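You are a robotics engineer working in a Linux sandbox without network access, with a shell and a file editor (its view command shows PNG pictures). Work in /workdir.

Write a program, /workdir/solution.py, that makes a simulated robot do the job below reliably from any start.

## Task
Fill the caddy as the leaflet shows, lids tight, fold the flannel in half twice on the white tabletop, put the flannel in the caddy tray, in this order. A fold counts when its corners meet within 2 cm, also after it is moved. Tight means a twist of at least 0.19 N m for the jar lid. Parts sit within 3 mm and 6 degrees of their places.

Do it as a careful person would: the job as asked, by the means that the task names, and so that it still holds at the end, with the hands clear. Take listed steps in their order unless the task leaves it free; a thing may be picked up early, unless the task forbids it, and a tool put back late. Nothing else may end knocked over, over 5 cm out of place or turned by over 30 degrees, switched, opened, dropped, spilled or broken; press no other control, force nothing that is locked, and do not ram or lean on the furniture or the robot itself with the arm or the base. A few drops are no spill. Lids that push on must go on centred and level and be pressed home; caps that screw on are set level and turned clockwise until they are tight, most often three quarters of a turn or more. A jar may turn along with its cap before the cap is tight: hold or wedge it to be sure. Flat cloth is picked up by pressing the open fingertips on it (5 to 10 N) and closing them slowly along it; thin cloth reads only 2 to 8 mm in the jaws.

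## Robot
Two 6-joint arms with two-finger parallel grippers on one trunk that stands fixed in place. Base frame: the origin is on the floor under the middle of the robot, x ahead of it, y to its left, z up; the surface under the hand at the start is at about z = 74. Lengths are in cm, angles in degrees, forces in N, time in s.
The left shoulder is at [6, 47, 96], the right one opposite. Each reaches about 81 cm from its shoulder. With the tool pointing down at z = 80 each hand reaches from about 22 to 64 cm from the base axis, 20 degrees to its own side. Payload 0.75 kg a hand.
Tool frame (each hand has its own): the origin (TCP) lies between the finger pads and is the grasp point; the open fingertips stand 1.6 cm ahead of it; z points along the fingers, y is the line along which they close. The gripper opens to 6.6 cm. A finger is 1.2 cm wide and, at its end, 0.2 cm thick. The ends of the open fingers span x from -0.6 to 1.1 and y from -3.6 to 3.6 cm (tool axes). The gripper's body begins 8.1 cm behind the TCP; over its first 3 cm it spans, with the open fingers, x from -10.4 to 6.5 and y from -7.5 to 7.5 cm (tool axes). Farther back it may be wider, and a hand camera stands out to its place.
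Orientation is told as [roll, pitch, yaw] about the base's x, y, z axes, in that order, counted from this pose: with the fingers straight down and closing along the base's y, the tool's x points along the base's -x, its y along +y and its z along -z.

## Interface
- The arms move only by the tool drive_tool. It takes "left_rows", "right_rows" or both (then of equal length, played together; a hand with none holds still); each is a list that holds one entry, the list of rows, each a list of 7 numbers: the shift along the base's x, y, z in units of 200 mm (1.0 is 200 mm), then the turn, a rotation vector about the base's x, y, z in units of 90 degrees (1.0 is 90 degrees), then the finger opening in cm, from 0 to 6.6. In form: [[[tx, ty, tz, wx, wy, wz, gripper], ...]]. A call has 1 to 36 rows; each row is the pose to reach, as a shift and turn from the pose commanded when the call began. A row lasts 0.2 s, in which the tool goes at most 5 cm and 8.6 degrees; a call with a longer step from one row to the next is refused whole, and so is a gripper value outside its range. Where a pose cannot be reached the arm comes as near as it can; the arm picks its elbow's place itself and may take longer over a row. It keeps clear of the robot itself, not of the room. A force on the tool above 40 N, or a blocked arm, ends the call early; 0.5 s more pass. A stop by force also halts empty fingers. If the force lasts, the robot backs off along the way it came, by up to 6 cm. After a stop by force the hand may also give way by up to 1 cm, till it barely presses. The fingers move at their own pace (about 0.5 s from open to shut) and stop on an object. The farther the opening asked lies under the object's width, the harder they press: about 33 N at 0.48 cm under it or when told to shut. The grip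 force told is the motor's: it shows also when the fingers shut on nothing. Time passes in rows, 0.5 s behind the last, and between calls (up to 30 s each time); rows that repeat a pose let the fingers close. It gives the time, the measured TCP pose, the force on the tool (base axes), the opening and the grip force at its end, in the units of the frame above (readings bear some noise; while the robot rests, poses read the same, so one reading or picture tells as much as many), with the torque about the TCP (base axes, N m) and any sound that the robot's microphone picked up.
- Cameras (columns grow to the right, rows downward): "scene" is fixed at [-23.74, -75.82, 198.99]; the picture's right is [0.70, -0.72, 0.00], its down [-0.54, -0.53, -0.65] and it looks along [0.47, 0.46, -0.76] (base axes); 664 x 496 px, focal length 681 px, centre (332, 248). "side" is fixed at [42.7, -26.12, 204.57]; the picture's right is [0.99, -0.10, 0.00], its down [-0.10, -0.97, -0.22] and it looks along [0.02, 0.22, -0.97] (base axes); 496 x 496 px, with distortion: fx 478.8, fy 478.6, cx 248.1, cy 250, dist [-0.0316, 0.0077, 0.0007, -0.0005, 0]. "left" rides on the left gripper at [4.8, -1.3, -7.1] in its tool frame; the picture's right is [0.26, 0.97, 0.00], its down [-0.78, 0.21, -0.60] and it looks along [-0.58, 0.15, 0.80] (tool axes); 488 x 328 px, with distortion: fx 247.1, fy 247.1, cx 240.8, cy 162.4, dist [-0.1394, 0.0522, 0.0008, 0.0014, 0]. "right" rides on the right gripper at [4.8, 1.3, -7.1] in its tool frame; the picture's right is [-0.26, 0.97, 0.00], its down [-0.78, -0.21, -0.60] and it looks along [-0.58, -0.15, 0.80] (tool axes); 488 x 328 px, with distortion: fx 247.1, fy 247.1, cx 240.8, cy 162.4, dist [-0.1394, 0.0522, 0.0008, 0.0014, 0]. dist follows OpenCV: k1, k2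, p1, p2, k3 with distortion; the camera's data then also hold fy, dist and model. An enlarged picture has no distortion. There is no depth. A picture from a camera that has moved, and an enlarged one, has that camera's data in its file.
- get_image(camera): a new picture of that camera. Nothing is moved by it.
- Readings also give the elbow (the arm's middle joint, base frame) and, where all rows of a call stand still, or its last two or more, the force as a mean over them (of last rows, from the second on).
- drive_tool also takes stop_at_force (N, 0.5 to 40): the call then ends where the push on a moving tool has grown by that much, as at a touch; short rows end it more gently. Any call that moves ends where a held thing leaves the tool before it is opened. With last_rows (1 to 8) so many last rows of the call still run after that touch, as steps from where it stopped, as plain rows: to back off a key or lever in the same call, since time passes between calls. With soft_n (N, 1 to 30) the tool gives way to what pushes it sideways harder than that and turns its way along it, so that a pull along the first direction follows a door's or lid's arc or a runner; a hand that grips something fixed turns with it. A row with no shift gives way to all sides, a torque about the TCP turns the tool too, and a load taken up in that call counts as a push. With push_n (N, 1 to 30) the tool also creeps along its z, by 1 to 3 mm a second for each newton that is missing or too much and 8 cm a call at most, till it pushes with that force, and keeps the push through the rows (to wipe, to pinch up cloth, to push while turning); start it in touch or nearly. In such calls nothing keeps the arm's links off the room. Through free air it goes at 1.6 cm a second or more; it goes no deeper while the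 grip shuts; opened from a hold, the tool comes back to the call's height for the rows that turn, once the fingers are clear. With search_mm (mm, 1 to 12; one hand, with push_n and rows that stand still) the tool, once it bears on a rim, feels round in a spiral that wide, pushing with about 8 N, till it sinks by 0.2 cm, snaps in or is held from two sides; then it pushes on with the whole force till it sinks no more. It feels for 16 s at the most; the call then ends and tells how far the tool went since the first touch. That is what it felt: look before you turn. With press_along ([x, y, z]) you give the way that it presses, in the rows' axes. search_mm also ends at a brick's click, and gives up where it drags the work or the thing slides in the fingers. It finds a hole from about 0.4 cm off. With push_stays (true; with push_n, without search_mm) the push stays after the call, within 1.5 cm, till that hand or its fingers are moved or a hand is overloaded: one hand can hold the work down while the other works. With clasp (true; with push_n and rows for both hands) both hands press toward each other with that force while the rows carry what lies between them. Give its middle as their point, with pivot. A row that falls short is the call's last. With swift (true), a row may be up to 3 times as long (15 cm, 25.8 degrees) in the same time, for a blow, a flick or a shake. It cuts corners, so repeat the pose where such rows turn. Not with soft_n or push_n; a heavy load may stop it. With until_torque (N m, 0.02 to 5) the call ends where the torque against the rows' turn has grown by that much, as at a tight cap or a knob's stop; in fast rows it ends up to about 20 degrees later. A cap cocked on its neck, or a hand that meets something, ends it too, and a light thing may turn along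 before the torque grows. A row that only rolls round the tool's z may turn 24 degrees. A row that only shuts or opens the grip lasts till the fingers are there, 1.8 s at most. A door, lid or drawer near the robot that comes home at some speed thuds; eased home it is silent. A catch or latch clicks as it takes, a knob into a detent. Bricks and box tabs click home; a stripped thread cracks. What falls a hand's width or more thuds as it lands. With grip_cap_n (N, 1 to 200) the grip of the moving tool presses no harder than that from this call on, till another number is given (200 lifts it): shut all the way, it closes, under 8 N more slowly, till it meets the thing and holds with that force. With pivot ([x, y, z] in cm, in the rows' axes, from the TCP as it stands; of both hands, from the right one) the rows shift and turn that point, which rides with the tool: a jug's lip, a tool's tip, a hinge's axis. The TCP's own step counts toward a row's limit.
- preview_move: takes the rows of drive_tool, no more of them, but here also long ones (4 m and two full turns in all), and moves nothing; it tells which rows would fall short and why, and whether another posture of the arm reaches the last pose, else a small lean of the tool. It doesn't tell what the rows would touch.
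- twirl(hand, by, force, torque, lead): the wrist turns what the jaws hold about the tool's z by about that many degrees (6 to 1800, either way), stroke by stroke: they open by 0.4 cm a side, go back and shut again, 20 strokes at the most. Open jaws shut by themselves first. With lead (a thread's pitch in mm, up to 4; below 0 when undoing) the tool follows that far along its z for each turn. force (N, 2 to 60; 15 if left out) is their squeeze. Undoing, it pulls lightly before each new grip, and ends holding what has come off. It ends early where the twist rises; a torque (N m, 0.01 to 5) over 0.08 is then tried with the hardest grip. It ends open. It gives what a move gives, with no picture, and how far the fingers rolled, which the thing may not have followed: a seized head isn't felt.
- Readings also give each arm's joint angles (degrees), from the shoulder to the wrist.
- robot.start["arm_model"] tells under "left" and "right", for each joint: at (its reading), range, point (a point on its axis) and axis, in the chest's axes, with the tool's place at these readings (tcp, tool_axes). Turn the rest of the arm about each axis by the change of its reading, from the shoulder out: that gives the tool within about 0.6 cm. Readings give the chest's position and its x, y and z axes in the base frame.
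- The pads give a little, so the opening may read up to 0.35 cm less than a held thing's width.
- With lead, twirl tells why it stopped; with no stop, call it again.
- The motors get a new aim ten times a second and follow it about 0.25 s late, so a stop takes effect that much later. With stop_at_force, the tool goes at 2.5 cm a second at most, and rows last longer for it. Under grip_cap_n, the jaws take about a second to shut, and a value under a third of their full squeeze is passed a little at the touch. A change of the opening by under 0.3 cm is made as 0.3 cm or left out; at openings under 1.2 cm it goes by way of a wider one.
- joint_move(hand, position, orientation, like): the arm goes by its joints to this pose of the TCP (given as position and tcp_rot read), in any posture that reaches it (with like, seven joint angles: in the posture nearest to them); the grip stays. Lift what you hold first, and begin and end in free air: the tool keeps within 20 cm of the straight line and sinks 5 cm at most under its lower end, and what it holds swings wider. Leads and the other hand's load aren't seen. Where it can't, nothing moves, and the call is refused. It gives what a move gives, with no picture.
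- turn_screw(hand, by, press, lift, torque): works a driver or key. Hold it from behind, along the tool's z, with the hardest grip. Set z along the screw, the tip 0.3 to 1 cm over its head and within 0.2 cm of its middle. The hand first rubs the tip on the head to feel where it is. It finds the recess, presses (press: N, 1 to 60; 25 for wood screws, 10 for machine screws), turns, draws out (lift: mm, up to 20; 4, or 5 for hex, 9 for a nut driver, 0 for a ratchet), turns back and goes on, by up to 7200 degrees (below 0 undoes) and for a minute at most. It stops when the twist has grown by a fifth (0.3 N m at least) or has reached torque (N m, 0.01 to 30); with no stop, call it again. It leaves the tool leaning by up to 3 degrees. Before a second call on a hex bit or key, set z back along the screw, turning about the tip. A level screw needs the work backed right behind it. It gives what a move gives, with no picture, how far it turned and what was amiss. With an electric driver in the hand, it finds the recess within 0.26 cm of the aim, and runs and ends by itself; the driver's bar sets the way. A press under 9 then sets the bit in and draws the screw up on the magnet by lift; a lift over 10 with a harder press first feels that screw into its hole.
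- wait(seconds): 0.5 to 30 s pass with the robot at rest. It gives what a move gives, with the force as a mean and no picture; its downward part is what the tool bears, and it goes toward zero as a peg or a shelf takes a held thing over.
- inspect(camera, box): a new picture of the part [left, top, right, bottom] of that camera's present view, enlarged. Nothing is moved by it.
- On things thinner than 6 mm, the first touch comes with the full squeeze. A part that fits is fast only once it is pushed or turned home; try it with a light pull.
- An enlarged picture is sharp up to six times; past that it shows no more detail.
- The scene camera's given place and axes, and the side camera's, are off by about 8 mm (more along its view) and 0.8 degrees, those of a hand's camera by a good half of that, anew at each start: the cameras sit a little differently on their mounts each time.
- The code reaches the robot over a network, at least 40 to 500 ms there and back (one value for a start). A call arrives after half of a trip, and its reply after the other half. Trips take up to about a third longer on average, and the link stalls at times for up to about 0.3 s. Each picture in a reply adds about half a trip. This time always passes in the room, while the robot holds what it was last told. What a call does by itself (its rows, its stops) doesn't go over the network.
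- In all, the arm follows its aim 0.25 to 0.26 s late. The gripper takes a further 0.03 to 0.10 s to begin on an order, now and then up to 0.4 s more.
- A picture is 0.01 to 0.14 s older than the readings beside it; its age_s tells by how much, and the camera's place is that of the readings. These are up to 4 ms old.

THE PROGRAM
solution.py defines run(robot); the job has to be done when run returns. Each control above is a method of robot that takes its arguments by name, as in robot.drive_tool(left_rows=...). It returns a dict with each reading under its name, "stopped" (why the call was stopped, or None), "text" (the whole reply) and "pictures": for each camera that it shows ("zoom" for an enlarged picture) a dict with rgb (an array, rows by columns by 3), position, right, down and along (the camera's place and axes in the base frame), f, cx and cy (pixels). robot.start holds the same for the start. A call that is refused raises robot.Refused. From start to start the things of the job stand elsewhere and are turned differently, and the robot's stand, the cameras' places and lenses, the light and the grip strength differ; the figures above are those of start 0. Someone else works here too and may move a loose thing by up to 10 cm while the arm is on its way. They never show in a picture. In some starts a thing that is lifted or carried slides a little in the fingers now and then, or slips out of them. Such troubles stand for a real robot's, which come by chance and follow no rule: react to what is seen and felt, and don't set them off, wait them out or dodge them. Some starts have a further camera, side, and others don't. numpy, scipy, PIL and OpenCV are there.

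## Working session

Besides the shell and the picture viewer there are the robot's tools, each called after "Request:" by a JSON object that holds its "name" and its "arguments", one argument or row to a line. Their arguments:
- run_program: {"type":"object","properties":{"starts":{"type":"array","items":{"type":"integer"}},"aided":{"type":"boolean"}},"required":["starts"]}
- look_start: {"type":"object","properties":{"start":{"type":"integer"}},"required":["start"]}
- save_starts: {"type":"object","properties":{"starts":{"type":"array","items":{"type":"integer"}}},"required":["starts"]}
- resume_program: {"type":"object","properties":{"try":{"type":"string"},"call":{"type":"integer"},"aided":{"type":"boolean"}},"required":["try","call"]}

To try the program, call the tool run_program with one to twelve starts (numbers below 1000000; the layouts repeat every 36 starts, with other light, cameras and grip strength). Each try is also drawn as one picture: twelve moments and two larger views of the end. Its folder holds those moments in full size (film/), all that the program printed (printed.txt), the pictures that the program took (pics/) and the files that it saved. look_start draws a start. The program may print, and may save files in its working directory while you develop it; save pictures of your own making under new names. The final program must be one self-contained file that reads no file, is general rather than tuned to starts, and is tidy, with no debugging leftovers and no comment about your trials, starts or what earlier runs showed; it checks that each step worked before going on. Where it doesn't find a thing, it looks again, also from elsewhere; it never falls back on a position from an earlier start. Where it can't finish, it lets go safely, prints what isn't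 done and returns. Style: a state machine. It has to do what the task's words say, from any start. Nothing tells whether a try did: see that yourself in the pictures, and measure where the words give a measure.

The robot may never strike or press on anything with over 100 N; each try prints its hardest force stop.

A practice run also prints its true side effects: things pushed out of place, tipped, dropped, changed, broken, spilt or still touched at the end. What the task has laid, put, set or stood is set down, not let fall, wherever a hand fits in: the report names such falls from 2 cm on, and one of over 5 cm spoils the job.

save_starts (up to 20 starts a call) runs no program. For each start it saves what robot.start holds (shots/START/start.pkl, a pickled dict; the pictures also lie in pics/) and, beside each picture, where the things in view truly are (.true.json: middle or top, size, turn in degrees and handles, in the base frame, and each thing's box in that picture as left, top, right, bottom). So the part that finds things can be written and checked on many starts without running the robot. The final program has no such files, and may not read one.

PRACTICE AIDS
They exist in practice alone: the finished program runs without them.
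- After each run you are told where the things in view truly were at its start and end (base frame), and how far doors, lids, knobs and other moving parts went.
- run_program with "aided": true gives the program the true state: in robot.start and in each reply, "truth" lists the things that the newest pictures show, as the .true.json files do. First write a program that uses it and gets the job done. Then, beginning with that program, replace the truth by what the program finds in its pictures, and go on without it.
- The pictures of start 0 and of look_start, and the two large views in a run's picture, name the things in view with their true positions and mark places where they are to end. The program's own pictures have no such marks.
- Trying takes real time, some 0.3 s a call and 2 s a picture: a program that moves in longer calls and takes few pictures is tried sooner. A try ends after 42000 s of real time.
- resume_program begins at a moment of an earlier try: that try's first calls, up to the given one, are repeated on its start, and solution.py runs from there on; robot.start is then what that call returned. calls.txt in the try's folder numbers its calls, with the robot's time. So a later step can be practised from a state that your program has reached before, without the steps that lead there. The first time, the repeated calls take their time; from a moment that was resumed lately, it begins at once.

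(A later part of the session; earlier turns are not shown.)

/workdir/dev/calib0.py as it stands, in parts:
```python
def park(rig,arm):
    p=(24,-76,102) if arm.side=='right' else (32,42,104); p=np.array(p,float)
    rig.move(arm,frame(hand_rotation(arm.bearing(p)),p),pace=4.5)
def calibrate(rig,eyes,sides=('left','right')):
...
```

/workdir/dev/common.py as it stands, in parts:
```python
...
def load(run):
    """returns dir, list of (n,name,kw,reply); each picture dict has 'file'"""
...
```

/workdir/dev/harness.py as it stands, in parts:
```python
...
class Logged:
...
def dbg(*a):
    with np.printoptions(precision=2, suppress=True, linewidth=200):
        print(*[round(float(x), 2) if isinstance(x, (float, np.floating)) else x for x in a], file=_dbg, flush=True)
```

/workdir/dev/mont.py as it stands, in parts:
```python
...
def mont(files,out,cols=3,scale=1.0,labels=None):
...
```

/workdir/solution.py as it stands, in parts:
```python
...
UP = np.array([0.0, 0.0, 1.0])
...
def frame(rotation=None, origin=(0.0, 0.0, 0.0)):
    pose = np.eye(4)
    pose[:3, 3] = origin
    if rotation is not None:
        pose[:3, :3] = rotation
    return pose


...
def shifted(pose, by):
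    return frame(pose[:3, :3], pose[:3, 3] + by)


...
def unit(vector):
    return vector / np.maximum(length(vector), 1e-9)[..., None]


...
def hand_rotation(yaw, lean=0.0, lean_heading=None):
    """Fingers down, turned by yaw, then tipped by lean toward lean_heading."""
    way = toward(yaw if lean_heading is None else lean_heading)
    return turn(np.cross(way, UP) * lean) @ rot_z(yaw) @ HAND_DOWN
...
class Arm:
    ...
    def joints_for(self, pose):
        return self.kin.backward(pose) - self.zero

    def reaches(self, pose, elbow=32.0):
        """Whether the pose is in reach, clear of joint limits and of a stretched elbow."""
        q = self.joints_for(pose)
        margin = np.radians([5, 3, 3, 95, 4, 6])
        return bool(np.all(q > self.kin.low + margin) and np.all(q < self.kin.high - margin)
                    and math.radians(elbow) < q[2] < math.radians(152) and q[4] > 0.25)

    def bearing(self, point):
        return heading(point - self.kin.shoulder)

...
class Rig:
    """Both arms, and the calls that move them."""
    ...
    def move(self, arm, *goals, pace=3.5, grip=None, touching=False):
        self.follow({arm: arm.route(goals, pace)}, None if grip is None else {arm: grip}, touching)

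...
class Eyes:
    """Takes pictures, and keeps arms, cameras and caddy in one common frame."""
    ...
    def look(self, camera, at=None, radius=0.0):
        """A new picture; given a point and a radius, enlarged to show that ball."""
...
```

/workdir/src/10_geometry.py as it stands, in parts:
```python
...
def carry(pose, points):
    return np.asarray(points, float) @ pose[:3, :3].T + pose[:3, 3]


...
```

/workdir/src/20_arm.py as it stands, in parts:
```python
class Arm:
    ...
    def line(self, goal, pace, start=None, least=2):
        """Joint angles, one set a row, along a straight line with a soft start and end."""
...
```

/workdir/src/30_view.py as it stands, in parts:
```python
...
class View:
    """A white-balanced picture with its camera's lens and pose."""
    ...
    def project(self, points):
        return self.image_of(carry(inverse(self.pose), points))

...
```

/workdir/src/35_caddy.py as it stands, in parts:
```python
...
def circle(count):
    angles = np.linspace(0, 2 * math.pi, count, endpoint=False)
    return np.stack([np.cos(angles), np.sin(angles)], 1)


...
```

```bash
cd /workdir && cat src/30_view.py src/35_caddy.py src/40_eyes.py
```

```text
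# ---------------------------------------------------------------- pictures

# Ranges of log(red/green), log(blue/green) and brightness, with the tabletop as white.
ANY = (-9.0, 9.0)
MATERIALS = {
    "walnut": ((0.14, 0.65), (-0.60, -0.04), (0.08, 0.58)),
    "light": ((-0.15, 0.17), (-0.35, 0.15), (0.26, 9.0)),
    "white": ((-0.12, 0.12), (-0.12, 0.14), (0.50, 9.0)),
    "grey": ((-0.14, 0.14), (-0.16, 0.16), (0.18, 0.95)),
    "black": ((-0.30, 0.25), (-0.30, 0.35), (-9.0, 0.27)),
    "teal": ((-9.0, -0.40), (-0.22, 0.30), ANY),
    "blue": ((-9.0, -0.18), (0.38, 9.0), ANY),
    "red": ((0.70, 9.0), (-0.45, 0.35), ANY),
    "yellow": ((-0.05, 0.55), (-9.0, -0.80), (0.25, 9.0)),
    "beech": ((0.10, 0.40), (-0.78, -0.24), (0.42, 9.0)),
    "purple": ((0.14, 0.80), (0.22, 1.10), ANY),
}


def given_pose(picture):
    u, _, v = np.linalg.svd(np.stack([picture["right"], picture["down"], picture["along"]], 1))
    return frame(u @ v, picture["position"])


def sample(image, uv):
    """Bilinear lookup at pixel coordinates of any shape; zero outside the picture."""
    flat = np.asarray(uv, np.float32).reshape(-1, 2)
    grid = np.resize(flat, (len(flat) // 1024 + 1, 1024, 2)) if len(flat) else np.zeros((1, 1, 2), np.float32)
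    values = cv2.remap(image, grid[..., 0], grid[..., 1], cv2.INTER_LINEAR)
    return values.reshape(-1, *image.shape[2:])[:len(flat)].reshape(uv.shape[:-1] + image.shape[2:])


def white_of(rgb):
    """The colour of the tabletop: the common colour among the bright, unclipped pixels."""
    pixels = cv2.GaussianBlur(rgb.astype(np.float32), (0, 0), 1.5)[::3, ::3].reshape(-1, 3)
    pixels = pixels[(pixels.max(1) < 245) & (pixels.min(1) > 10)]
    pixels = pixels[pixels.min(1) >= np.percentile(pixels.min(1), 88)]
    blueness = pixels[:, 2] / pixels[:, 0]
    return np.median((pixels / pixels[:, 1:2])[blueness >= np.percentile(blueness, 40)], axis=0)


class View:
    """A white-balanced picture with its camera's lens and pose."""

    def __init__(self, picture, pose, white):
        self.pose = pose
        self.focal = np.array([picture["f"], picture.get("fy", picture["f"])])
        self.centre = np.array([picture["cx"], picture["cy"]]) - 0.5
        self.dist = np.array(picture.get("dist", np.zeros(5)), float)
        image = cv2.GaussianBlur(picture["rgb"].astype(np.float32), (0, 0), 0.7) / white.astype(np.float32)
        self.image = image / max(float(np.percentile(image[..., 1], 92)), 100.0)
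        self.size = np.array(image.shape[1::-1])
        logs = np.log(cv2.GaussianBlur(self.image, (0, 0), 0.7) + 0.03)
        self.features = (logs[..., 0] - logs[..., 1], logs[..., 2] - logs[..., 1], self.image[..., 1])
        self.clear = np.ones(image.shape[:2], np.float32)
        self.maps = {}

    @property
    def eye(self):
        return self.pose[:3, 3]

    def material(self, name):
        """For each pixel, how well (0 to 1) its colour fits the material."""
        if name not in self.maps:
            fit = np.ones_like(self.clear)
            for feature, (low, high) in zip(self.features, MATERIALS[name]):
                fit *= np.clip(np.minimum(feature - low, high - feature) / 0.08 + 0.5, 0, 1)
            self.maps[name] = fit
        return self.maps[name]

    def image_of(self, local):
        """Pixel coordinates of points given in the camera's own frame."""
        flat = local[..., :2] / np.maximum(local[..., 2:], 0.3)
        if self.dist.any():
            k1, k2, p1, p2, _ = self.dist
            x, y = flat[..., 0], flat[..., 1]
            r2 = x * x + y * y
            radial = 1 + r2 * (k1 + r2 * k2)
            flat = np.stack([x * radial + 2 * p1 * x * y + p2 * (r2 + 2 * x * x),
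                             y * radial + p1 * (r2 + 2 * y * y) + 2 * p2 * x * y], -1)
        return flat * self.focal + self.centre

    def project(self, points):
        return self.image_of(carry(inverse(self.pose), points))

    def rays(self, uv):
        """Unit directions, in the base frame, through pixels."""
        flat = ((np.asarray(uv, float) - self.centre) / self.focal).reshape(-1, 1, 2)
        if self.dist.any() and len(flat):
            flat = cv2.undistortPoints(flat, np.eye(3), self.dist)
        flat = flat.reshape(*np.shape(uv)[:-1], 2)
        return unit(np.concatenate([flat, np.ones_like(flat[..., :1])], -1) @ self.pose[:3, :3].T)

    def on_level(self, uv, z):
        rays = self.rays(uv)
        return self.eye + rays * ((z - self.eye[2]) / np.minimum(rays[..., 2:], -1e-3))

    def hide(self, points, margin=2):
        """Rule out the pixels covered by the convex hull of the points."""
        local = carry(inverse(self.pose), points)
        local = local[local[:, 2] > 0.5]
        if len(local) > 2:
            pairs = local[:, None, None] + np.linspace(0, 1, 6)[:, None] * (local[None, :, None] - local[:, None, None])
            uv = np.clip(self.image_of(pairs.reshape(-1, 3)), -3000, 3000)
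            hull = cv2.convexHull(np.round(uv).astype(np.int32))
            cv2.fillConvexPoly(self.clear, hull, 0)
            cv2.polylines(self.clear, [hull], True, 0, 2 * margin)


# Points on a model's edges, the way each edge runs and faces, and the materials on its two sides.
Edges = namedtuple("Edges", "points along outward inner outer")
Matches = namedtuple("Matches", "view points targets normals expected")


def edge_pixels(view, pose, edges):
    """Where the edges lie in the picture, and their normals there."""
    uv, ahead, aside = (view.project(carry(pose, edges.points + step))
                        for step in (0, 0.02 * edges.along, 0.02 * edges.outward))
    normals = unit(ahead - uv)[:, ::-1] * [1, -1]
    return uv, normals * np.sign(((aside - uv) * normals).sum(1, keepdims=True))


def side_fit(view, names, others, uv):
    """How well the pixels fit each edge's material; for a background, how badly the other side's."""
    fit = np.ones(uv.shape[:-1], np.float32)
    for name, other in set(zip(names, others)):
        rows = (names == name) & (others == other)
        if name:
            fit[rows] = sample(view.material(name), uv[rows])
        elif other not in ("white", "grey"):
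            fit[rows] = 1 - sample(view.material(other), uv[rows])
    return fit * sample(view.clear, uv)


def match_edges(view, pose, edges, reach):
    """Search across each edge, up to reach pixels, for the change between its two materials."""
    uv, normals = edge_pixels(view, pose, edges)
    offsets = np.arange(-reach - 3, reach + 3.1, 0.5)
    line = uv[:, None] + offsets[:, None] * normals[:, None]
    colours = sample(view.image, line)
    change = length(colours[:, 8:-4] - colours[:, 4:-8])
    fit = (side_fit(view, edges.inner, edges.outer, line[:, :-12])
           * side_fit(view, edges.outer, edges.inner, line[:, 12:]))
    offsets = offsets[6:-6]
    peaks = np.zeros(change.shape, bool)
    peaks[:, 1:-1] = (change[:, 1:-1] >= change[:, :-2]) & (change[:, 1:-1] > change[:, 2:])
    strength = change * fit * peaks
    score = (np.minimum(strength, 0.15) + 0.1 * strength) * np.exp(-0.5 * (offsets / reach) ** 2)
    rows, best = np.arange(len(uv)), np.clip(score.argmax(1), 1, len(offsets) - 2)
    a, b, c = (change[rows, best + k] for k in (-1, 0, 1))
    found = offsets[best] + 0.5 * np.clip(0.5 * (a - c) / np.minimum(a - 2 * b + c, -1e-6), -1, 1)
    visible = sample(view.clear, line[:, len(line[0]) // 2 + np.array([-6, 6])]).min(1) > 0.9
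    good = (strength[rows, best] > 0.035) & visible
    return Matches(view, edges.points[good], (uv + found[:, None] * normals)[good], normals[good],
                   int(visible.sum()))


def misses(matches, pose):
    """Distances, in pixels, from the model's edges to those found."""
    return ((matches.view.project(carry(pose, matches.points)) - matches.targets) * matches.normals).sum(1)


def best_shift(view, pose, edges, reach):
    """The shift in pixels, up to reach, at which the edges fit the picture best."""
    uv, normals = edge_pixels(view, pose, edges)
    steps = np.linspace(-reach, reach, 31)
    shifts = np.stack(np.meshgrid(steps, steps), -1).reshape(-1, 2)
    gap = max(3.0, reach / 10)
    inner = side_fit(view, edges.inner, edges.outer, (uv - gap * normals)[:, None] + shifts)
    outer = side_fit(view, edges.outer, edges.inner, (uv + gap * normals)[:, None] + shifts)
    return shifts[(inner * outer).sum(0).argmax()]


Fit = namedtuple("Fit", "pose values spread information support count")


def fit_model(views, edges_of, pose_of, spread, reaches=(8, 5, 3, 2), values=None):
    """Fit a model's edges to pictures.

    pose_of(values) is the model's pose; each value is zero give or take its
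    spread. support is the share of the edges in sight that were found in place.
    """
    spread = np.asarray(spread, float)
    values = np.zeros(len(spread)) if values is None else np.array(values, float)
    for reach in reaches:
        pose = pose_of(values)
        found = [match_edges(view, pose, edges_of(view, pose), reach) for view in views]
        width = max(0.6, reach / 4)
        for _ in range(4):
            miss, *moved = (np.concatenate([misses(m, pose_of(values + step)) for m in found])
                            for step in np.vstack([0 * spread, 1e-3 * np.eye(len(spread))]))
            slopes = (np.array(moved) - miss).T / 1e-3
            weights = 1 / (1 + (miss / width) ** 2) / (1.0 + width) ** 2
            information = slopes.T @ (slopes * weights[:, None])
            total = information + np.diag(spread ** -2.0)
            values = values - np.linalg.solve(total, slopes.T @ (weights * miss) + values / spread ** 2)
    count = int((np.abs(miss) < 1.2).sum())
    return Fit(pose_of(values), values, np.sqrt(np.diag(np.linalg.inv(total))), information,
               count / max(1, sum(m.expected for m in found)), count)
# ---------------------------------------------------------------- the caddy

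# In the caddy's own frame: origin under its middle, y from the holes toward the tray.
CADDY_HALF = np.array([10.2, 14.8])
CADDY_TOP = 2.96
CADDY_FLOOR = 0.95
TRAY_MIDDLE = np.array([0.0, 4.6])
TRAY_HALF = 9.39
HOLES = {"jar": (-6.4, -10.0, 2.65), "bottle": (0.8, -12.0, 1.65),
         "loupe": (7.4, -12.0, 1.54), "brush": (4.0, -7.0, 0.84)}


def circle(count):
    angles = np.linspace(0, 2 * math.pi, count, endpoint=False)
    return np.stack([np.cos(angles), np.sin(angles)], 1)


def rectangle(half, count):
    """Points along a rectangle's sides, with their outward normals."""
    normals = np.repeat(circle(4).round(), count, axis=0)
    slide = np.tile(np.linspace(-0.93, 0.93, count), 4)[:, None]
    return (normals + slide * normals[:, ::-1]) * half, normals


def with_height(flat, z):
    return np.concatenate([flat, np.broadcast_to(np.asarray(z, float)[..., None], flat.shape[:-1] + (1,))], -1)


def caddy_edges(view, pose):
    """The edges between wood and tabletop or felt that this camera can see."""
    eye = carry(inverse(pose), view.eye)
    rim, normals = rectangle(CADDY_HALF, 28)
    turned_away = ((eye[:2] - rim) * normals).sum(1) < 0
    pieces = [(with_height(rim, CADDY_TOP)[turned_away], normals[turned_away])]
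    rim, normals = rectangle(TRAY_HALF, 28)
    hollows = [(TRAY_MIDDLE, rim, -normals, lambda d: np.abs(d).max(1) < TRAY_HALF - 0.15)]
    for x, y, radius in HOLES.values():
        ring = circle(round(18 * radius))
        hollows.append((np.array([x, y]), ring * radius, -ring, lambda d, r=radius: length(d) < r - 0.15))
    for middle, rim, normals, inside in hollows:
        for z, other in ((CADDY_TOP, CADDY_FLOOR), (CADDY_FLOOR, CADDY_TOP)):
            through = eye[:2] + (middle + rim - eye[:2]) * (other - eye[2]) / (z - eye[2])
            seen = inside(through - middle)
            pieces.append((with_height(middle + rim, z)[seen], normals[seen]))
    points, normals = (np.vstack(column) for column in zip(*pieces))
    outward = with_height(normals, 0.0)
    return Edges(points, np.cross(UP, outward), outward,
                 np.full(len(points), "walnut"), np.full(len(points), "light"))


def table_pose(x, y, yaw):
    """Pose of a thing that stands on the table; yaw in degrees."""
    return frame(rot_z(math.radians(yaw)), (x, y, TABLE_Z))


def table_values(pose):
    return np.array([pose[0, 3], pose[1, 3], math.degrees(heading(pose[:3, 0]))])


def table_grid(step, low=(12.0, -60.0), high=(80.0, 70.0)):
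    """Points on the tabletop's plane; rows go with y and columns with x."""
    xs, ys = (np.arange(a, b, step) for a, b in zip(low, high))
    return with_height(np.stack(np.meshgrid(xs, ys), -1), TABLE_Z)


def search_caddy(view):
    """The likeliest pose of the caddy in a picture of the table, and a score up to 1."""
    step = 0.6
    grid = table_grid(step)
    uv = view.project(grid + 2.5 * UP)
    wood, light = (sample(view.material(name) * view.clear, uv) for name in ("walnut", "light"))
    cells = np.arange(-35, 36) * step
    around = np.stack(np.meshgrid(cells, cells), -1)
    found = []
    for yaw in range(0, 360, 4):
        local = around @ rot_z(math.radians(yaw))[:2, :2]
        outside = (np.abs(local) - CADDY_HALF).max(-1)
        off_tray = np.abs(local - TRAY_MIDDLE).max(-1) - TRAY_HALF
        solid = (outside < 0) & (off_tray > -0.2)
        for x, y, radius in HOLES.values():
            solid &= length(local - (x, y)) > radius
        on_deck = local[..., 1] < TRAY_MIDDLE[1] - TRAY_HALF
        score = 1.0
        for colour, zone in ((wood, solid & on_deck), (wood, solid & ~on_deck), (light, off_tray < -1.2),
                             (light, (outside > 1.0) & (outside < 3.0))):
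            score = score * cv2.filter2D(colour, -1, (zone / zone.sum()).astype(np.float32),
                                         borderType=cv2.BORDER_CONSTANT).clip(0.02, 1)
        row, column = np.unravel_index(score.argmax(), score.shape)
        found.append((float(score[row, column]), table_pose(*grid[row, column, :2], yaw)))
    return max(found, key=lambda entry: entry[0])


def sight_caddy(view, pose, doubt):
    """The caddy's full pose as this picture shows it, given a guess off by up to doubt degrees."""
    reaches = (3, 2)
    if doubt > 0.5:
        shift = best_shift(view, pose, caddy_edges(view, pose), view.focal[0] * math.radians(doubt))
        aimed = np.degrees(shift / view.focal)
        pose = view.pose @ nudge([0, 0, 0, -aimed[1], aimed[0], 0]) @ inverse(view.pose) @ pose
        reaches = (14, 10, 7, 4, 3, 2, 2)
    return fit_model([view], caddy_edges, lambda v: pose @ nudge(v), [2, 2, 2, 4, 4, 6], reaches)
# ---------------------------------------------------------------- cameras and calibration

def finger_points(width):
    """Corners of the two fingers, in the tool frame."""
    sections = ((1.6, 0.62, 0.25), (-5.0, 2.3, 2.9))
    return [np.array([(x, side * (width / 2 + y), z) for z, half, thick in sections
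                      for x in (-half, half) for y in (0, thick)]) for side in (-1, 1)]


Sighting = namedtuple("Sighting", "camera q relative weight stand")


class Eyes:
    """Takes pictures, and keeps arms, cameras and caddy in one common frame."""

    ARM_SPREAD = np.array([1.2, 0.5, 0.5, 2.5, 2.5, 2.5, 0.35, 0.35, 0.4, 0.35, 0.35, 0.35])

    def __init__(self, rig):
        self.rig = rig
        pictures = rig.robot.start["pictures"]
        self.arms = {arm.side: arm for arm in rig.arms}
        self.lenses = {name: View(picture, given_pose(picture), np.ones(3)) for name, picture in pictures.items()}
        self.white = {name: white_of(picture["rgb"]) for name, picture in pictures.items()}
        self.fixed = {name: given_pose(pictures[name]) for name in pictures if name not in self.arms}
        self.errors = np.zeros(24)
        self.sightings = []
        self.stands = []

    @property
    def caddy(self):
        return table_pose(*self.stands[-1])

    def camera_pose(self, camera):
        arm = self.arms.get(camera)
        return arm.pose @ arm.mount if arm else self.fixed[camera]

    def look(self, camera, at=None, radius=0.0):
        """A new picture; given a point and a radius, enlarged to show that ball."""
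        box = None if at is None else self.box(camera, at, radius)
        if box:
            picture = self.rig.robot.inspect(camera=camera, box=box)["pictures"]["zoom"]
        else:
            picture = self.rig.robot.get_image(camera=camera)["pictures"][camera]
        arm = self.arms.get(camera)
        if arm:
            arm.q = arm.kin.backward(given_pose(picture) @ inverse(arm.given_mount))
        view = View(picture, self.camera_pose(camera), self.white[camera])
        if arm:
            for finger in finger_points(arm.width):
                view.hide(carry(arm.pose, finger))
        return view

    def box(self, camera, at, radius):
        lens = self.lenses[camera]
        local = carry(inverse(self.camera_pose(camera)), at)
        half = max(lens.focal[0] * radius / max(local[2], 1.0), lens.size[1] / 12)
        if half > 0.45 * lens.size[1]:
            return None
        middle = np.clip(lens.image_of(local), half, lens.size - half)
        return [int(v) for v in (*(middle - half), *(middle + half))]

    def note(self, arm, view, fit):
        """Keep what a hand's picture of the caddy tells about the arm."""
        noise = np.linalg.inv(fit.information + 1e-2 * np.eye(6)) + np.diag([0.02] * 3 + [0.04] * 3) ** 2
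        self.sightings.append(Sighting(arm.side, arm.q.copy(), inverse(view.pose) @ fit.pose,
                                       np.linalg.cholesky(np.linalg.inv(noise)).T, len(self.stands) - 1))

    def residuals(self, values, sightings):
        result = []
        for seen in sightings:
            arm = self.arms[seen.camera]
            errors = values[:12] if arm is self.rig.left else values[12:24]
            camera = arm.kin.forward(seen.q + np.radians(errors[:6])) @ arm.given_mount @ nudge(errors[6:])
            off = inverse(camera @ seen.relative) @ table_pose(*values[24 + 3 * seen.stand:][:3])
            result.append(seen.weight @ np.append(off[:3, 3], np.degrees(cv2.Rodrigues(off[:3, :3])[0])))
        return np.array(result)

    def adjust(self):
        """Fit joint zeros, camera mounts and the caddy's stands to all sightings."""
        first = np.concatenate([self.errors, *self.stands])
        middle = np.where(np.arange(len(first)) < 24, 0.0, first)
        spread = np.concatenate([self.ARM_SPREAD, self.ARM_SPREAD, [3.0, 3.0, 6.0] * len(self.stands)])

        def cost(values):
            off = self.residuals(values, self.sightings)
            off = off / (1 + (length(off)[:, None] / 4) ** 2) ** 0.25
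            return np.append(off, (values - middle) / spread)

        values = least_squares(cost, first, x_scale=spread, max_nfev=12).x
        self.errors, self.stands = values[:24], list(values[24:].reshape(-1, 3))
        for arm, errors in zip(self.rig.arms, self.errors.reshape(2, 12)):
            arm.zero, arm.mount = np.radians(errors[:6]), arm.given_mount @ nudge(errors[6:])
        return length(self.residuals(values, self.sightings))


def aim_camera(arm, rotation, target, distance):
    """The hand's pose at which its camera sees the target ahead of the fingertips."""
    sight = rotation @ arm.mount[:3, :3] @ unit(np.array([0.0, -0.25, 1.0]))
    return frame(rotation, target - distance * sight - rotation @ arm.mount[:3, 3])


def calibration_poses(arm, caddy, count):
    """Poses that show the caddy to the hand's camera and differ as much as can be."""
    target, poses = carry(caddy, [0.0, -3.0, 2.0]), []
    outward = arm.bearing(target)
    near = arm.side == "right"
    for yaw in np.radians(np.arange(-100, 101, 20)) + outward:
        for lean in np.radians([0, 15, 30] if near else [0, 15, 30, 45]):
            for way in np.radians([-120, -60, 0, 60, 120] if lean else [0]) + outward:
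                for distance in (22, 28, 36) if near else (30, 40, 50, 60):
                    pose = aim_camera(arm, hand_rotation(yaw, lean, way), target, distance)
                    x, y, z = pose[:3, 3] - TABLE_Z * UP
                    q = arm.joints_for(pose)
                    if (arm.reaches(pose, 40) and 15 < z < 32 and 20 < x < 44 + 0.3 * z and abs(q[3]) < 0.8
                            and abs(q[5]) < 2.2 and pose[2, 0] > -0.2):
                        poses.append((q * [0.5, 1, 1, 2, 2, 1], pose))
    joints = np.array([q for q, _ in poses])
    chosen = [int(length(joints - joints.mean(0)).argmin())]
    while len(chosen) < count:
        chosen.append(int(length(joints[:, None] - joints[chosen]).min(1).argmax()))
    return [poses[k][1] for k in chosen[:1] + sorted(chosen[1:], key=lambda k: joints[k, 5])]
```

```bash
cd /workdir && cat dev/harness.py dev/calib0.py dev/exp4.py dev/common.py dev/lib.py dev/mont.py
```

```text
# ---- development harness (never part of the final program) ----
import pickle as _pk, time as _tm, os as _os
class Logged:
    def __init__(self, robot):
        self._r = robot; self.start = robot.start; self.Refused = robot.Refused
        self.n = 0; self.truth = {}
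        self._f = open('log.pkl', 'wb')
        self._put('start', {}, robot.start)
    def _put(self, name, kw, r):
        d = {k: v for k, v in r.items() if k != 'pictures'}
        d['pictures'] = {c: {k: v for k, v in p.items() if k != 'rgb'} for c, p in r.get('pictures', {}).items()}
        for t in r.get('truth') or []: self.truth[t['name']] = t
        _pk.dump((self.n, name, kw, d), self._f); self._f.flush()
    def __getattr__(self, name):
        fn = getattr(self._r, name)
        def call(**kw):
            self.n += 1
            try: r = fn(**kw)
            except self.Refused as e:
                self._put(name, kw, {'refused': str(e)}); raise
            self._put(name, kw, r)
            return r
        return call
_dbg = open('debug.txt', 'w')
def dbg(*a):
    with np.printoptions(precision=2, suppress=True, linewidth=200):
        print(*[round(float(x), 2) if isinstance(x, (float, np.floating)) else x for x in a], file=_dbg, flush=True)
def park(rig,arm):
    p=(24,-76,102) if arm.side=='right' else (32,42,104); p=np.array(p,float)
    rig.move(arm,frame(hand_rotation(arm.bearing(p)),p),pace=4.5)
def calibrate(rig,eyes,sides=('left','right')):
    park(rig,rig.right)
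    sc,pose=search_caddy(eyes.look('scene')); dbg('caddy',sc,table_values(pose)); eyes.stands.append(table_values(pose))
    for arm in rig.arms:
        if arm.side not in sides: continue
        for k,pose in enumerate(calibration_poses(arm,eyes.caddy,8)):
            rig.move(arm,pose,pace=4.5); v=eyes.look(arm.side,carry(eyes.caddy,[0,0,2]),21+(5 if k<2 else 0))
            fit=sight_caddy(v,eyes.caddy,9 if k<2 else 5)
            if fit.support>.5 and fit.count>60: eyes.note(arm,v,fit); r=eyes.adjust()
            dbg(arm.side,k,arm.place,fit.support,fit.count,r.max(),eyes.stands[-1])
        if arm is rig.left: park(rig,arm)
    dbg(r); dbg(eyes.errors.reshape(2,12))
def run(robot):
    robot=Logged(robot); T=robot.truth; rng=np.random.default_rng(1)
    rig=Rig(robot); eyes=Eyes(rig); calibrate(rig,eyes); dbg(T['caddy'])
    A=rig.right; store=[]
    for h in HOLES:
        p=carry(eyes.caddy,[*HOLES[h][:2],10]); goal=frame(hand_rotation(A.bearing(p)),p)
        rig.move(A,shifted(goal,4*UP),goal)
        for k in range(5):
            dbg(h,k,A.place-p,np.degrees(turn_of(A.pose[:3,:3]@goal[:3,:3].T))); rig.follow({A:A.line(goal,1.0,least=3)})
        rig.move(A,shifted(goal,-2.5*UP),pace=.6); dbg('down',A.place-p)
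    p=carry(eyes.caddy,[0,4.6,9]); rig.move(A,aim_camera(A,hand_rotation(A.bearing(p)),carry(eyes.caddy,[0,2,1]),14))
    park(rig,A); A=rig.left
    p=np.array([40,20,90.]); rig.move(A,frame(hand_rotation(A.bearing(p)),p))
    for g in (6.6,5.2,3.2,1.4): rig.set_grip(A,g,2); store.append(('finger',A.width,A.pose,eyes.look('left')))
    rig.set_grip(A,6.6)
    for n in ('soaking jar','ring sieve','silver wash bottle','eye loupe','ring brush','jar lid','bottle cap'):
        o=np.array(T[n]['centre']); az=A.bearing(o)
        for lean,dist in ((35,27),(0,22)):
            pose=aim_camera(A,hand_rotation(az,math.radians(lean)),o,dist); pose[2,3]=max(pose[2,3],86)
            if not A.reaches(pose): continue
            rig.move(A,shifted(A.pose,2*UP),pose); store.append((n,T[n],A.pose,eyes.look('left',o,T[n]['size'][2]/2+1.8)))
    _pk.dump([(a,b,c,vars(v)) for a,b,c,v in store],open('views.pkl','wb'))
import json,glob,pickle,numpy as np,cv2
def truth(s):
    T={}
    for f in glob.glob(f'/workdir/shots/{s}/pics/*.true.json'):
        for t in json.load(open(f))['things']: T[t['name']]=t
    return T
def start(s): return pickle.load(open(f'/workdir/shots/{s}/start.pkl','rb'))

import os
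def load(run):
    """returns dir, list of (n,name,kw,reply); each picture dict has 'file'"""
    d=sorted(glob.glob(f'/workdir/runs/{run}'))[0] if not str(run).startswith('/') else run
    L=[]
    with open(d+'/log.pkl','rb') as f:
        while True:
            try: L.append(pickle.load(f))
            except (EOFError,pickle.UnpicklingError): break
    files=sorted(glob.glob(d+'/pics/*.png'),key=lambda f:int(os.path.basename(f).split('_')[0]))
    by={}
    for f in files: by.setdefault(os.path.basename(f)[:-4].split('_')[1],[]).append(f)
    for e in L:
        for c,p in e[3].get('pictures',{}).items():
            if by.get(c): p['file']=by[c].pop(0)
    return d,L
def picture(e,cam=None):
    r=e[3]; cam=cam or list(r['pictures'])[0]
    p=dict(r['pictures'][cam]); p['rgb']=cv2.imread(p['file'])[:,:,::-1].copy()
    return p
def truths(L):
    T={}
    for e in L:
        for t in e[3].get('truth') or []: T[t['name']]=t
    return T
import sys,glob; sys.path.insert(0,'/workdir/dev')
for _f in sorted(glob.glob('/workdir/src/*.py')): exec(compile(open(_f).read(),_f,'exec'))
from common import *
from mont import mont
np.set_printoptions(precision=2,suppress=True,linewidth=200)
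import sys,cv2,numpy as np
def mont(files,out,cols=3,scale=1.0,labels=None):
    ims=[]
    for i,f in enumerate(files):
        im=cv2.imread(f) if isinstance(f,str) else f.copy()
        if im is None: continue
        if scale!=1: im=cv2.resize(im,None,fx=scale,fy=scale,interpolation=cv2.INTER_AREA if scale<1 else cv2.INTER_CUBIC)
        lab=labels[i] if labels else (f[-28:] if isinstance(f,str) else str(i))
        cv2.putText(im,lab,(4,14),0,0.45,(0,255,255),1)
        ims.append(im)
    h=max(i.shape[0] for i in ims); w=max(i.shape[1] for i in ims)
    rows=(len(ims)+cols-1)//cols
    M=np.zeros((rows*h,cols*w,3),np.uint8)
    for k,im in enumerate(ims):
        M[k//cols*h:k//cols*h+im.shape[0],k%cols*w:k%cols*w+im.shape[1]]=im
    cv2.imwrite(out,M)
if __name__=='__main__':
    mont(sys.argv[4:],sys.argv[1],int(sys.argv[2]),float(sys.argv[3]))
```

```bash
cd /workdir && cat > dev/t6.py <<'EOF'
from lib import *
S=pickle.load(open('/workdir/runs/008_start26/views.pkl','rb'))
ims=[];labs=[]
for n,t,pose,v in S:
    im=(np.clip(v['image'],0,1.2)/1.2*255).astype(np.uint8)[:,:,::-1].copy()
    print(n,t,im.shape,v['focal'],v['centre'])
    ims.append(im);labs.append(n)
mont(ims[:4],'/workdir/view/fing.png',2,1.5,labs[:4])
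mont([cv2.resize(i,(400,400)) for i in ims[4:]],'/workdir/view/parts.png',4,1,labs[4:])
EOF
cd dev && python3 t6.py
```

```text
finger 6.61 (328, 488, 3) [247.1 247.1] [240.3 161.9]
finger 5.21 (328, 488, 3) [247.1 247.1] [240.3 161.9]
finger 3.18 (328, 488, 3) [247.1 247.1] [240.3 161.9]
finger 1.4 (328, 488, 3) [247.1 247.1] [240.3 161.9]
soaking jar {'name': 'soaking jar', 'centre': [28.0, 0.3, 76.8], 'size': [5.2, 5.2, 5.6], 'yaw': -167.0, 'tilt': 0, 'foot_top_z': [74.0, 79.6]} (327, 488, 3) [727.3 727.3] [237.1 345.8]
ring sieve {'name': 'ring sieve', 'centre': [29.7, 24.1, 76.3], 'size': [3.7, 3.9, 4.7], 'yaw': 88.0, 'tilt': 0, 'foot_top_z': [74.0, 78.7]} (327, 488, 3) [820.2 820.2] [241.5 371.3]
silver wash bottle {'name': 'silver wash bottle', 'centre': [51.5, 23.5, 78.5], 'size': [3.2, 3.2, 9.0], 'yaw': -78.0, 'tilt': 0, 'foot_top_z': [74.0, 83.0]} (327, 488, 3) [527.2 527.2] [248.1 297.5]
eye loupe {'name': 'eye loupe', 'centre': [33.5, 35.8, 76.2], 'size': [4.1, 4.1, 4.4], 'yaw': 126.0, 'tilt': 0, 'foot_top_z': [74.0, 78.4]} (327, 488, 3) [845.8 845.8] [248.4 383. ]
ring brush {'name': 'ring brush', 'centre': [49.9, 37.4, 78.5], 'size': [1.6, 1.6, 9.1], 'yaw': -67.0, 'tilt': 0, 'foot_top_z': [74.0, 83.1]} (327, 488, 3) [522.9 522.9] [253.7 297.7]
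jar lid {'name': 'jar lid', 'centre': [38.0, 47.1, 74.7], 'size': [5.6, 5.7, 1.5], 'yaw': 103.0, 'tilt': 0, 'foot_top_z': [74.0, 75.5]} (327, 488, 3) [1323.2 1323.2] [248.2 517. ]
bottle cap {'name': 'bottle cap', 'centre': [58.4, 37.9, 75.0], 'size': [2.2, 2.2, 1.9], 'yaw': -174.0, 'tilt': 0, 'foot_top_z': [74.0, 75.9]} (327, 488, 3) [1221.8 1221.8] [255.5 472.5]
```

View /workdir/view/parts.png

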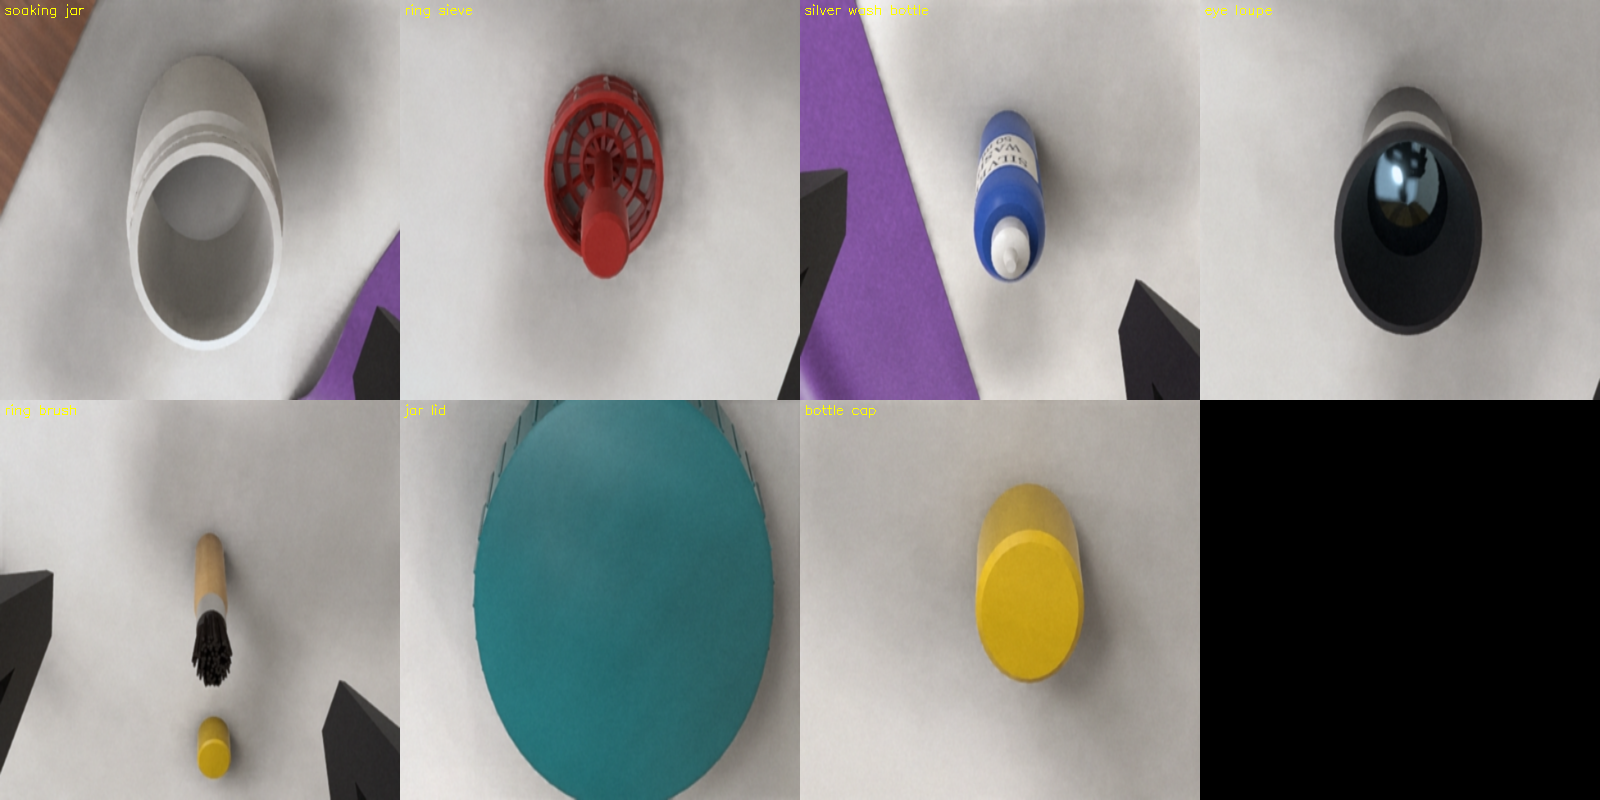

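View /workdir/view/fing.png

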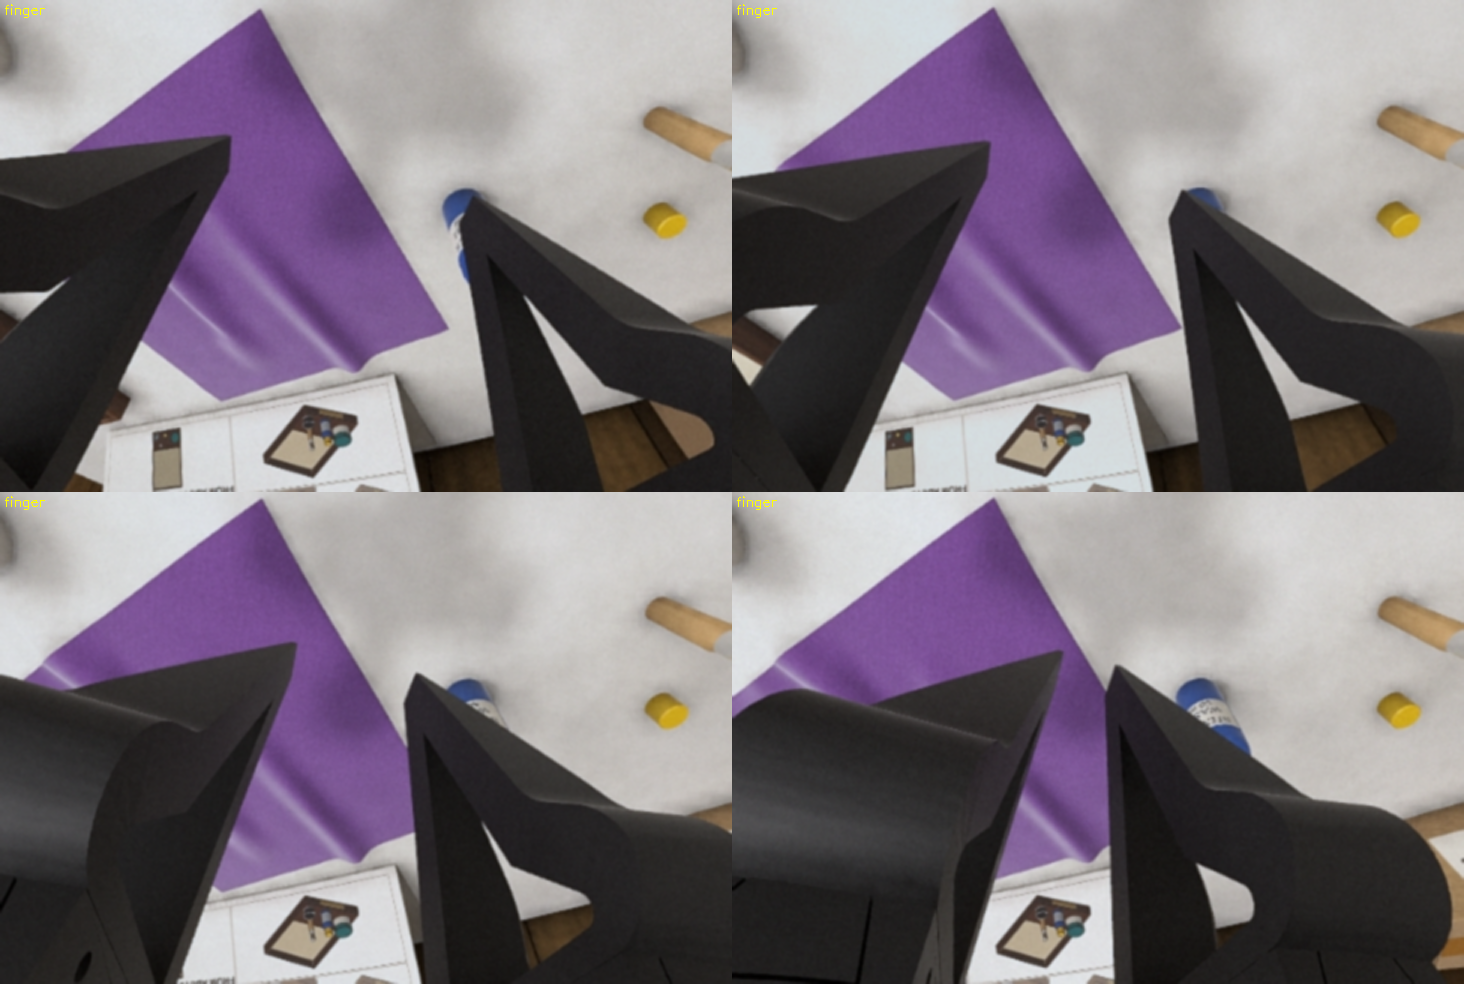

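```bash
cd /workdir && cat > dev/t7.py <<'EOF'
from lib import *
S=pickle.load(open('/workdir/runs/008_start26/views.pkl','rb'))
ims=[]
for n,t,pose,v in S[:4]:
    im=(np.clip(v['image'],0,1)**0.55*255).astype(np.uint8)[:,:,::-1].copy()
    im=cv2.resize(im[70:200,120:360],None,fx=3.3,fy=3.3,interpolation=cv2.INTER_CUBIC)
    for x in range(120,360,20): cv2.putText(im,str(x),(int((x-120+.5)*3.3),425),0,.35,(0,255,0),1); cv2.line(im,(int((x-120+.5)*3.3),410),(int((x-120+.5)*3.3),430),(0,255,0))
    for y in range(80,200,20): cv2.putText(im,str(y),(0,int((y-70+.5)*3.3)),0,.35,(0,255,0),1); cv2.line(im,(0,int((y-70+.5)*3.3)),(20,int((y-70+.5)*3.3)),(0,255,0))
    V=View.__new__(View); V.__dict__.update(v)
    for s in (-1,1):
        for x in (-.6,0,.6):
            uv=V.project(carry(pose,[x,s*t/2,1.6])); cv2.circle(im,(int((uv[0]-120+.5)*3.3),int((uv[1]-70+.5)*3.3)),2,(0,0,255),-1)
        for z in (0,-1,-2):
          for x in (-.6,.6):
            uv=V.project(carry(pose,[x,s*t/2,z])); cv2.circle(im,(int((uv[0]-120+.5)*3.3),int((uv[1]-70+.5)*3.3)),2,(0,255,255),-1)
    ims.append(im)
mont(ims,'/workdir/view/fing.png',2,1)
EOF
cd dev && python3 t7.py
```

```text
(no output)
```

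View /workdir/view/fing.png

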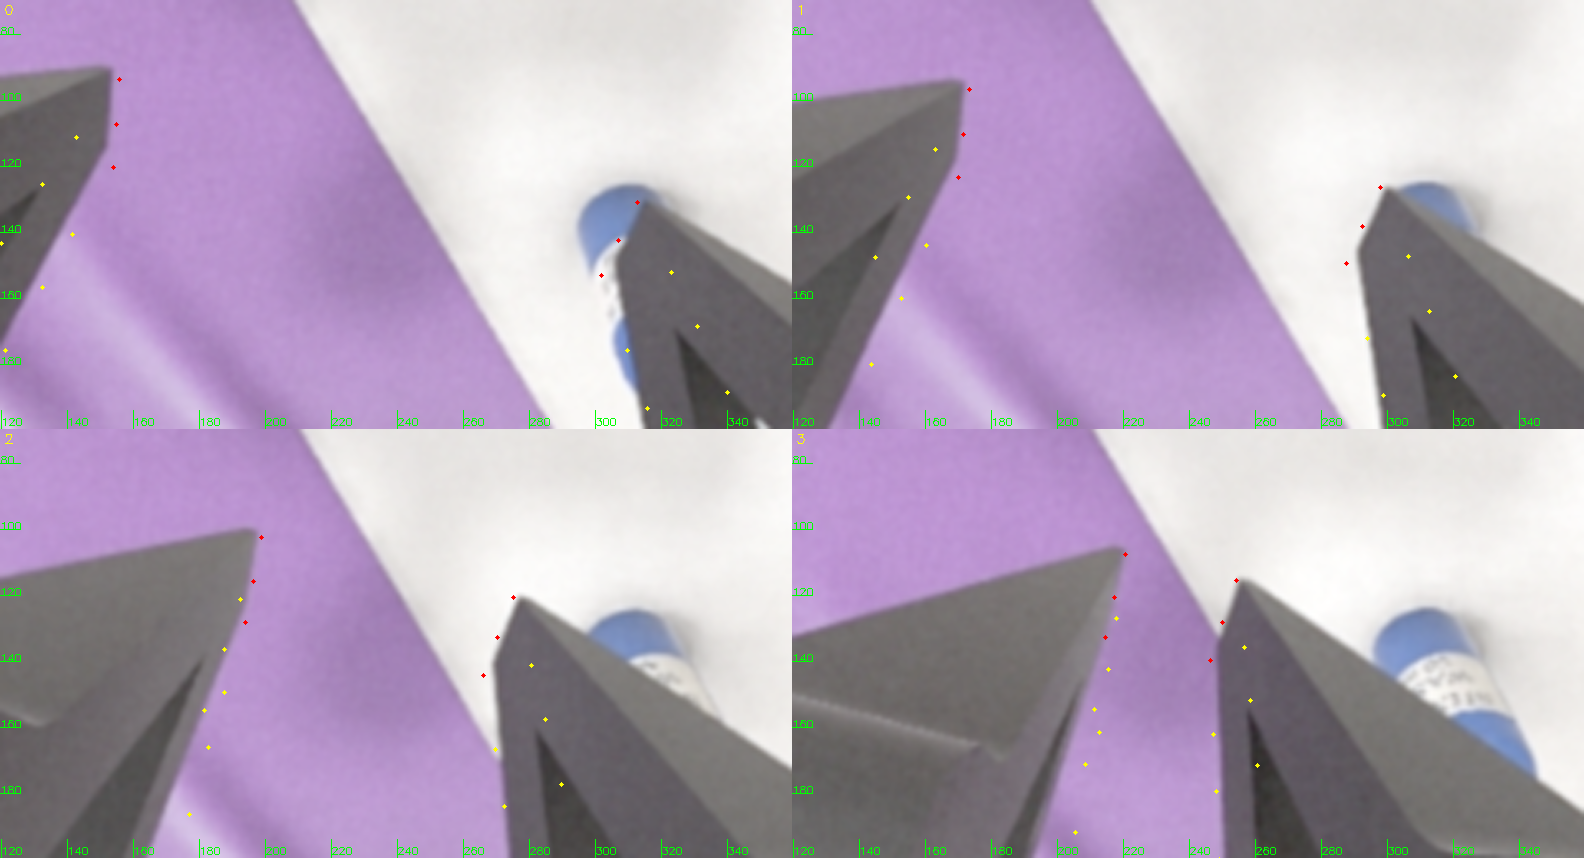

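```bash
cd /workdir && cat > dev/exp5.py <<'EOF'
def run(robot):
    robot=Logged(robot); T=robot.truth
    rig=Rig(robot); eyes=Eyes(rig); calibrate(rig,eyes); dbg(T['caddy'])
    store=[]; park(rig,rig.right); A=rig.left
    for n in ('soaking jar','ring sieve','silver wash bottle','eye loupe','ring brush','jar lid','bottle cap'):
        o=np.array(T[n]['centre']); az=A.bearing(o); best=[]
        for d in range(-120,121,15):
          for lean in (0,15,30,45,55):
            for dist in (25,30,36,44):
              R=hand_rotation(az+math.radians(d),math.radians(lean))
              sight=R@A.mount[:3,:3]@unit(np.array([0,-.15,1.])); pose=frame(R,o-dist*sight-R@A.mount[:3,3])
              q=A.joints_for(pose)
              if pose[2,3]>86 and A.reaches(pose) and abs(q[3])<1.2 and 15<pose[0,3]<58 and pose[1,3]<55: best.append((abs(sight[2])+dist/200,pose))
        best.sort(key=lambda e:e[0])
        pose=best[0][1]; dbg(n,best[0][0],pose[:3,3])
        rig.move(A,shifted(A.pose,4*UP),shifted(pose,4*UP),pose); store.append((n,T[n],A.pose,eyes.look('left',o,T[n]['size'][2]/2+3)))
    _pk.dump([(a,b,c,vars(v)) for a,b,c,v in store],open('views.pkl','wb'))
EOF
cat src/*.py dev/harness.py dev/calib0.py dev/exp5.py > solution.py
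```

```text
(no output)
```

Request:
{"name": "run_program", "arguments": {
  "starts": [26],
  "aided": true
}}

```text
start 26: the program crashed; ended at 93 s after 40 calls; force stops 0; side effects: none; picture: runs/009_start26/film.png
truly, at the start (base frame, cm): caddy middle [47.1, -30.4, 75.5], turned -90.0 degrees; soaking jar middle [28.0, 0.3, 76.8], turned -167.0 degrees; ring sieve middle [29.7, 24.1, 76.3], turned 88.0 degrees; silver wash bottle middle [51.5, 23.5, 78.5], turned -78.0 degrees; eye loupe middle [33.5, 35.8, 76.2], turned 126.0 degrees; ring brush middle [49.9, 37.4, 78.5], turned -67.0 degrees; jar lid middle [38.0, 47.1, 74.7], turned 103.0 degrees; bottle cap middle [58.4, 37.9, 75.0], turned -174.0 degrees; flannel middle [50.4, 3.6, 74.2], its own corners [[34.5, 16.7, 74.1], [36.8, -11.7, 74.3], [66.4, -9.6, 74.1], [64.2, 19.0, 74.1]], 97% lying open; white tabletop top [56.2, 7.5, 74.0], turned -90.0 degrees; caddy tray top [51.7, -30.3, 74.8], turned -90.0 degrees
truly, at the end (base frame, cm): caddy middle [47.1, -30.4, 75.5], turned -90.0 degrees; soaking jar middle [28.0, 0.3, 76.8], turned -167.0 degrees; ring sieve middle [29.7, 24.1, 76.3], turned 88.0 degrees; silver wash bottle middle [51.5, 23.5, 78.5], turned -78.0 degrees; eye loupe middle [33.5, 35.8, 76.2], turned 126.0 degrees; ring brush middle [49.9, 37.4, 78.5], turned -67.0 degrees; jar lid middle [38.0, 47.1, 74.7], turned 103.0 degrees; bottle cap middle [58.4, 37.9, 75.0], turned -174.0 degrees; flannel middle [50.4, 3.6, 74.2], its own corners [[34.5, 16.7, 74.1], [36.8, -11.7, 74.3], [66.4, -9.6, 74.1], [64.2, 19.0, 74.1]], 97% lying open; white tabletop top [56.2, 7.5, 74.0], turned -90.0 degrees; caddy tray top [51.7, -30.3, 74.8],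 turned -90.0 degrees; supply carton middle [80.5, 47.0, 79.0], turned -87.0 degrees
Traceback (most recent call last):
  File "solution.py", line 835, in run
    rig.move(A,shifted(A.pose,4*UP),shifted(pose,4*UP),pose); store.append((n,T[n],A.pose,eyes.look('left',o,T[n]['size'][2]/2+3)))
    ~~~~~~~~^^^^^^^^^^^^^^^^^^^^^^^^^^^^^^^^^^^^^^^^^^^^^^^^
  File "solution.py", line 344, in move
    self.follow({arm: arm.route(goals, pace)}, None if grip is None else {arm: grip}, touching)
    ~~~~~~~~~~~^^^^^^^^^^^^^^^^^^^^^^^^^^^^^^^^^^^^^^^^^^^^^^^^^^^^^^^^^^^^^^^^^^^^^^^^^^^^^^^^
  File "solution.py", line 338, in follow
    raise Trouble(stop)
<run_path>.Trouble: stopped in row 11 (left hand): the arm was blocked; the commanded pose is now the measured one
```

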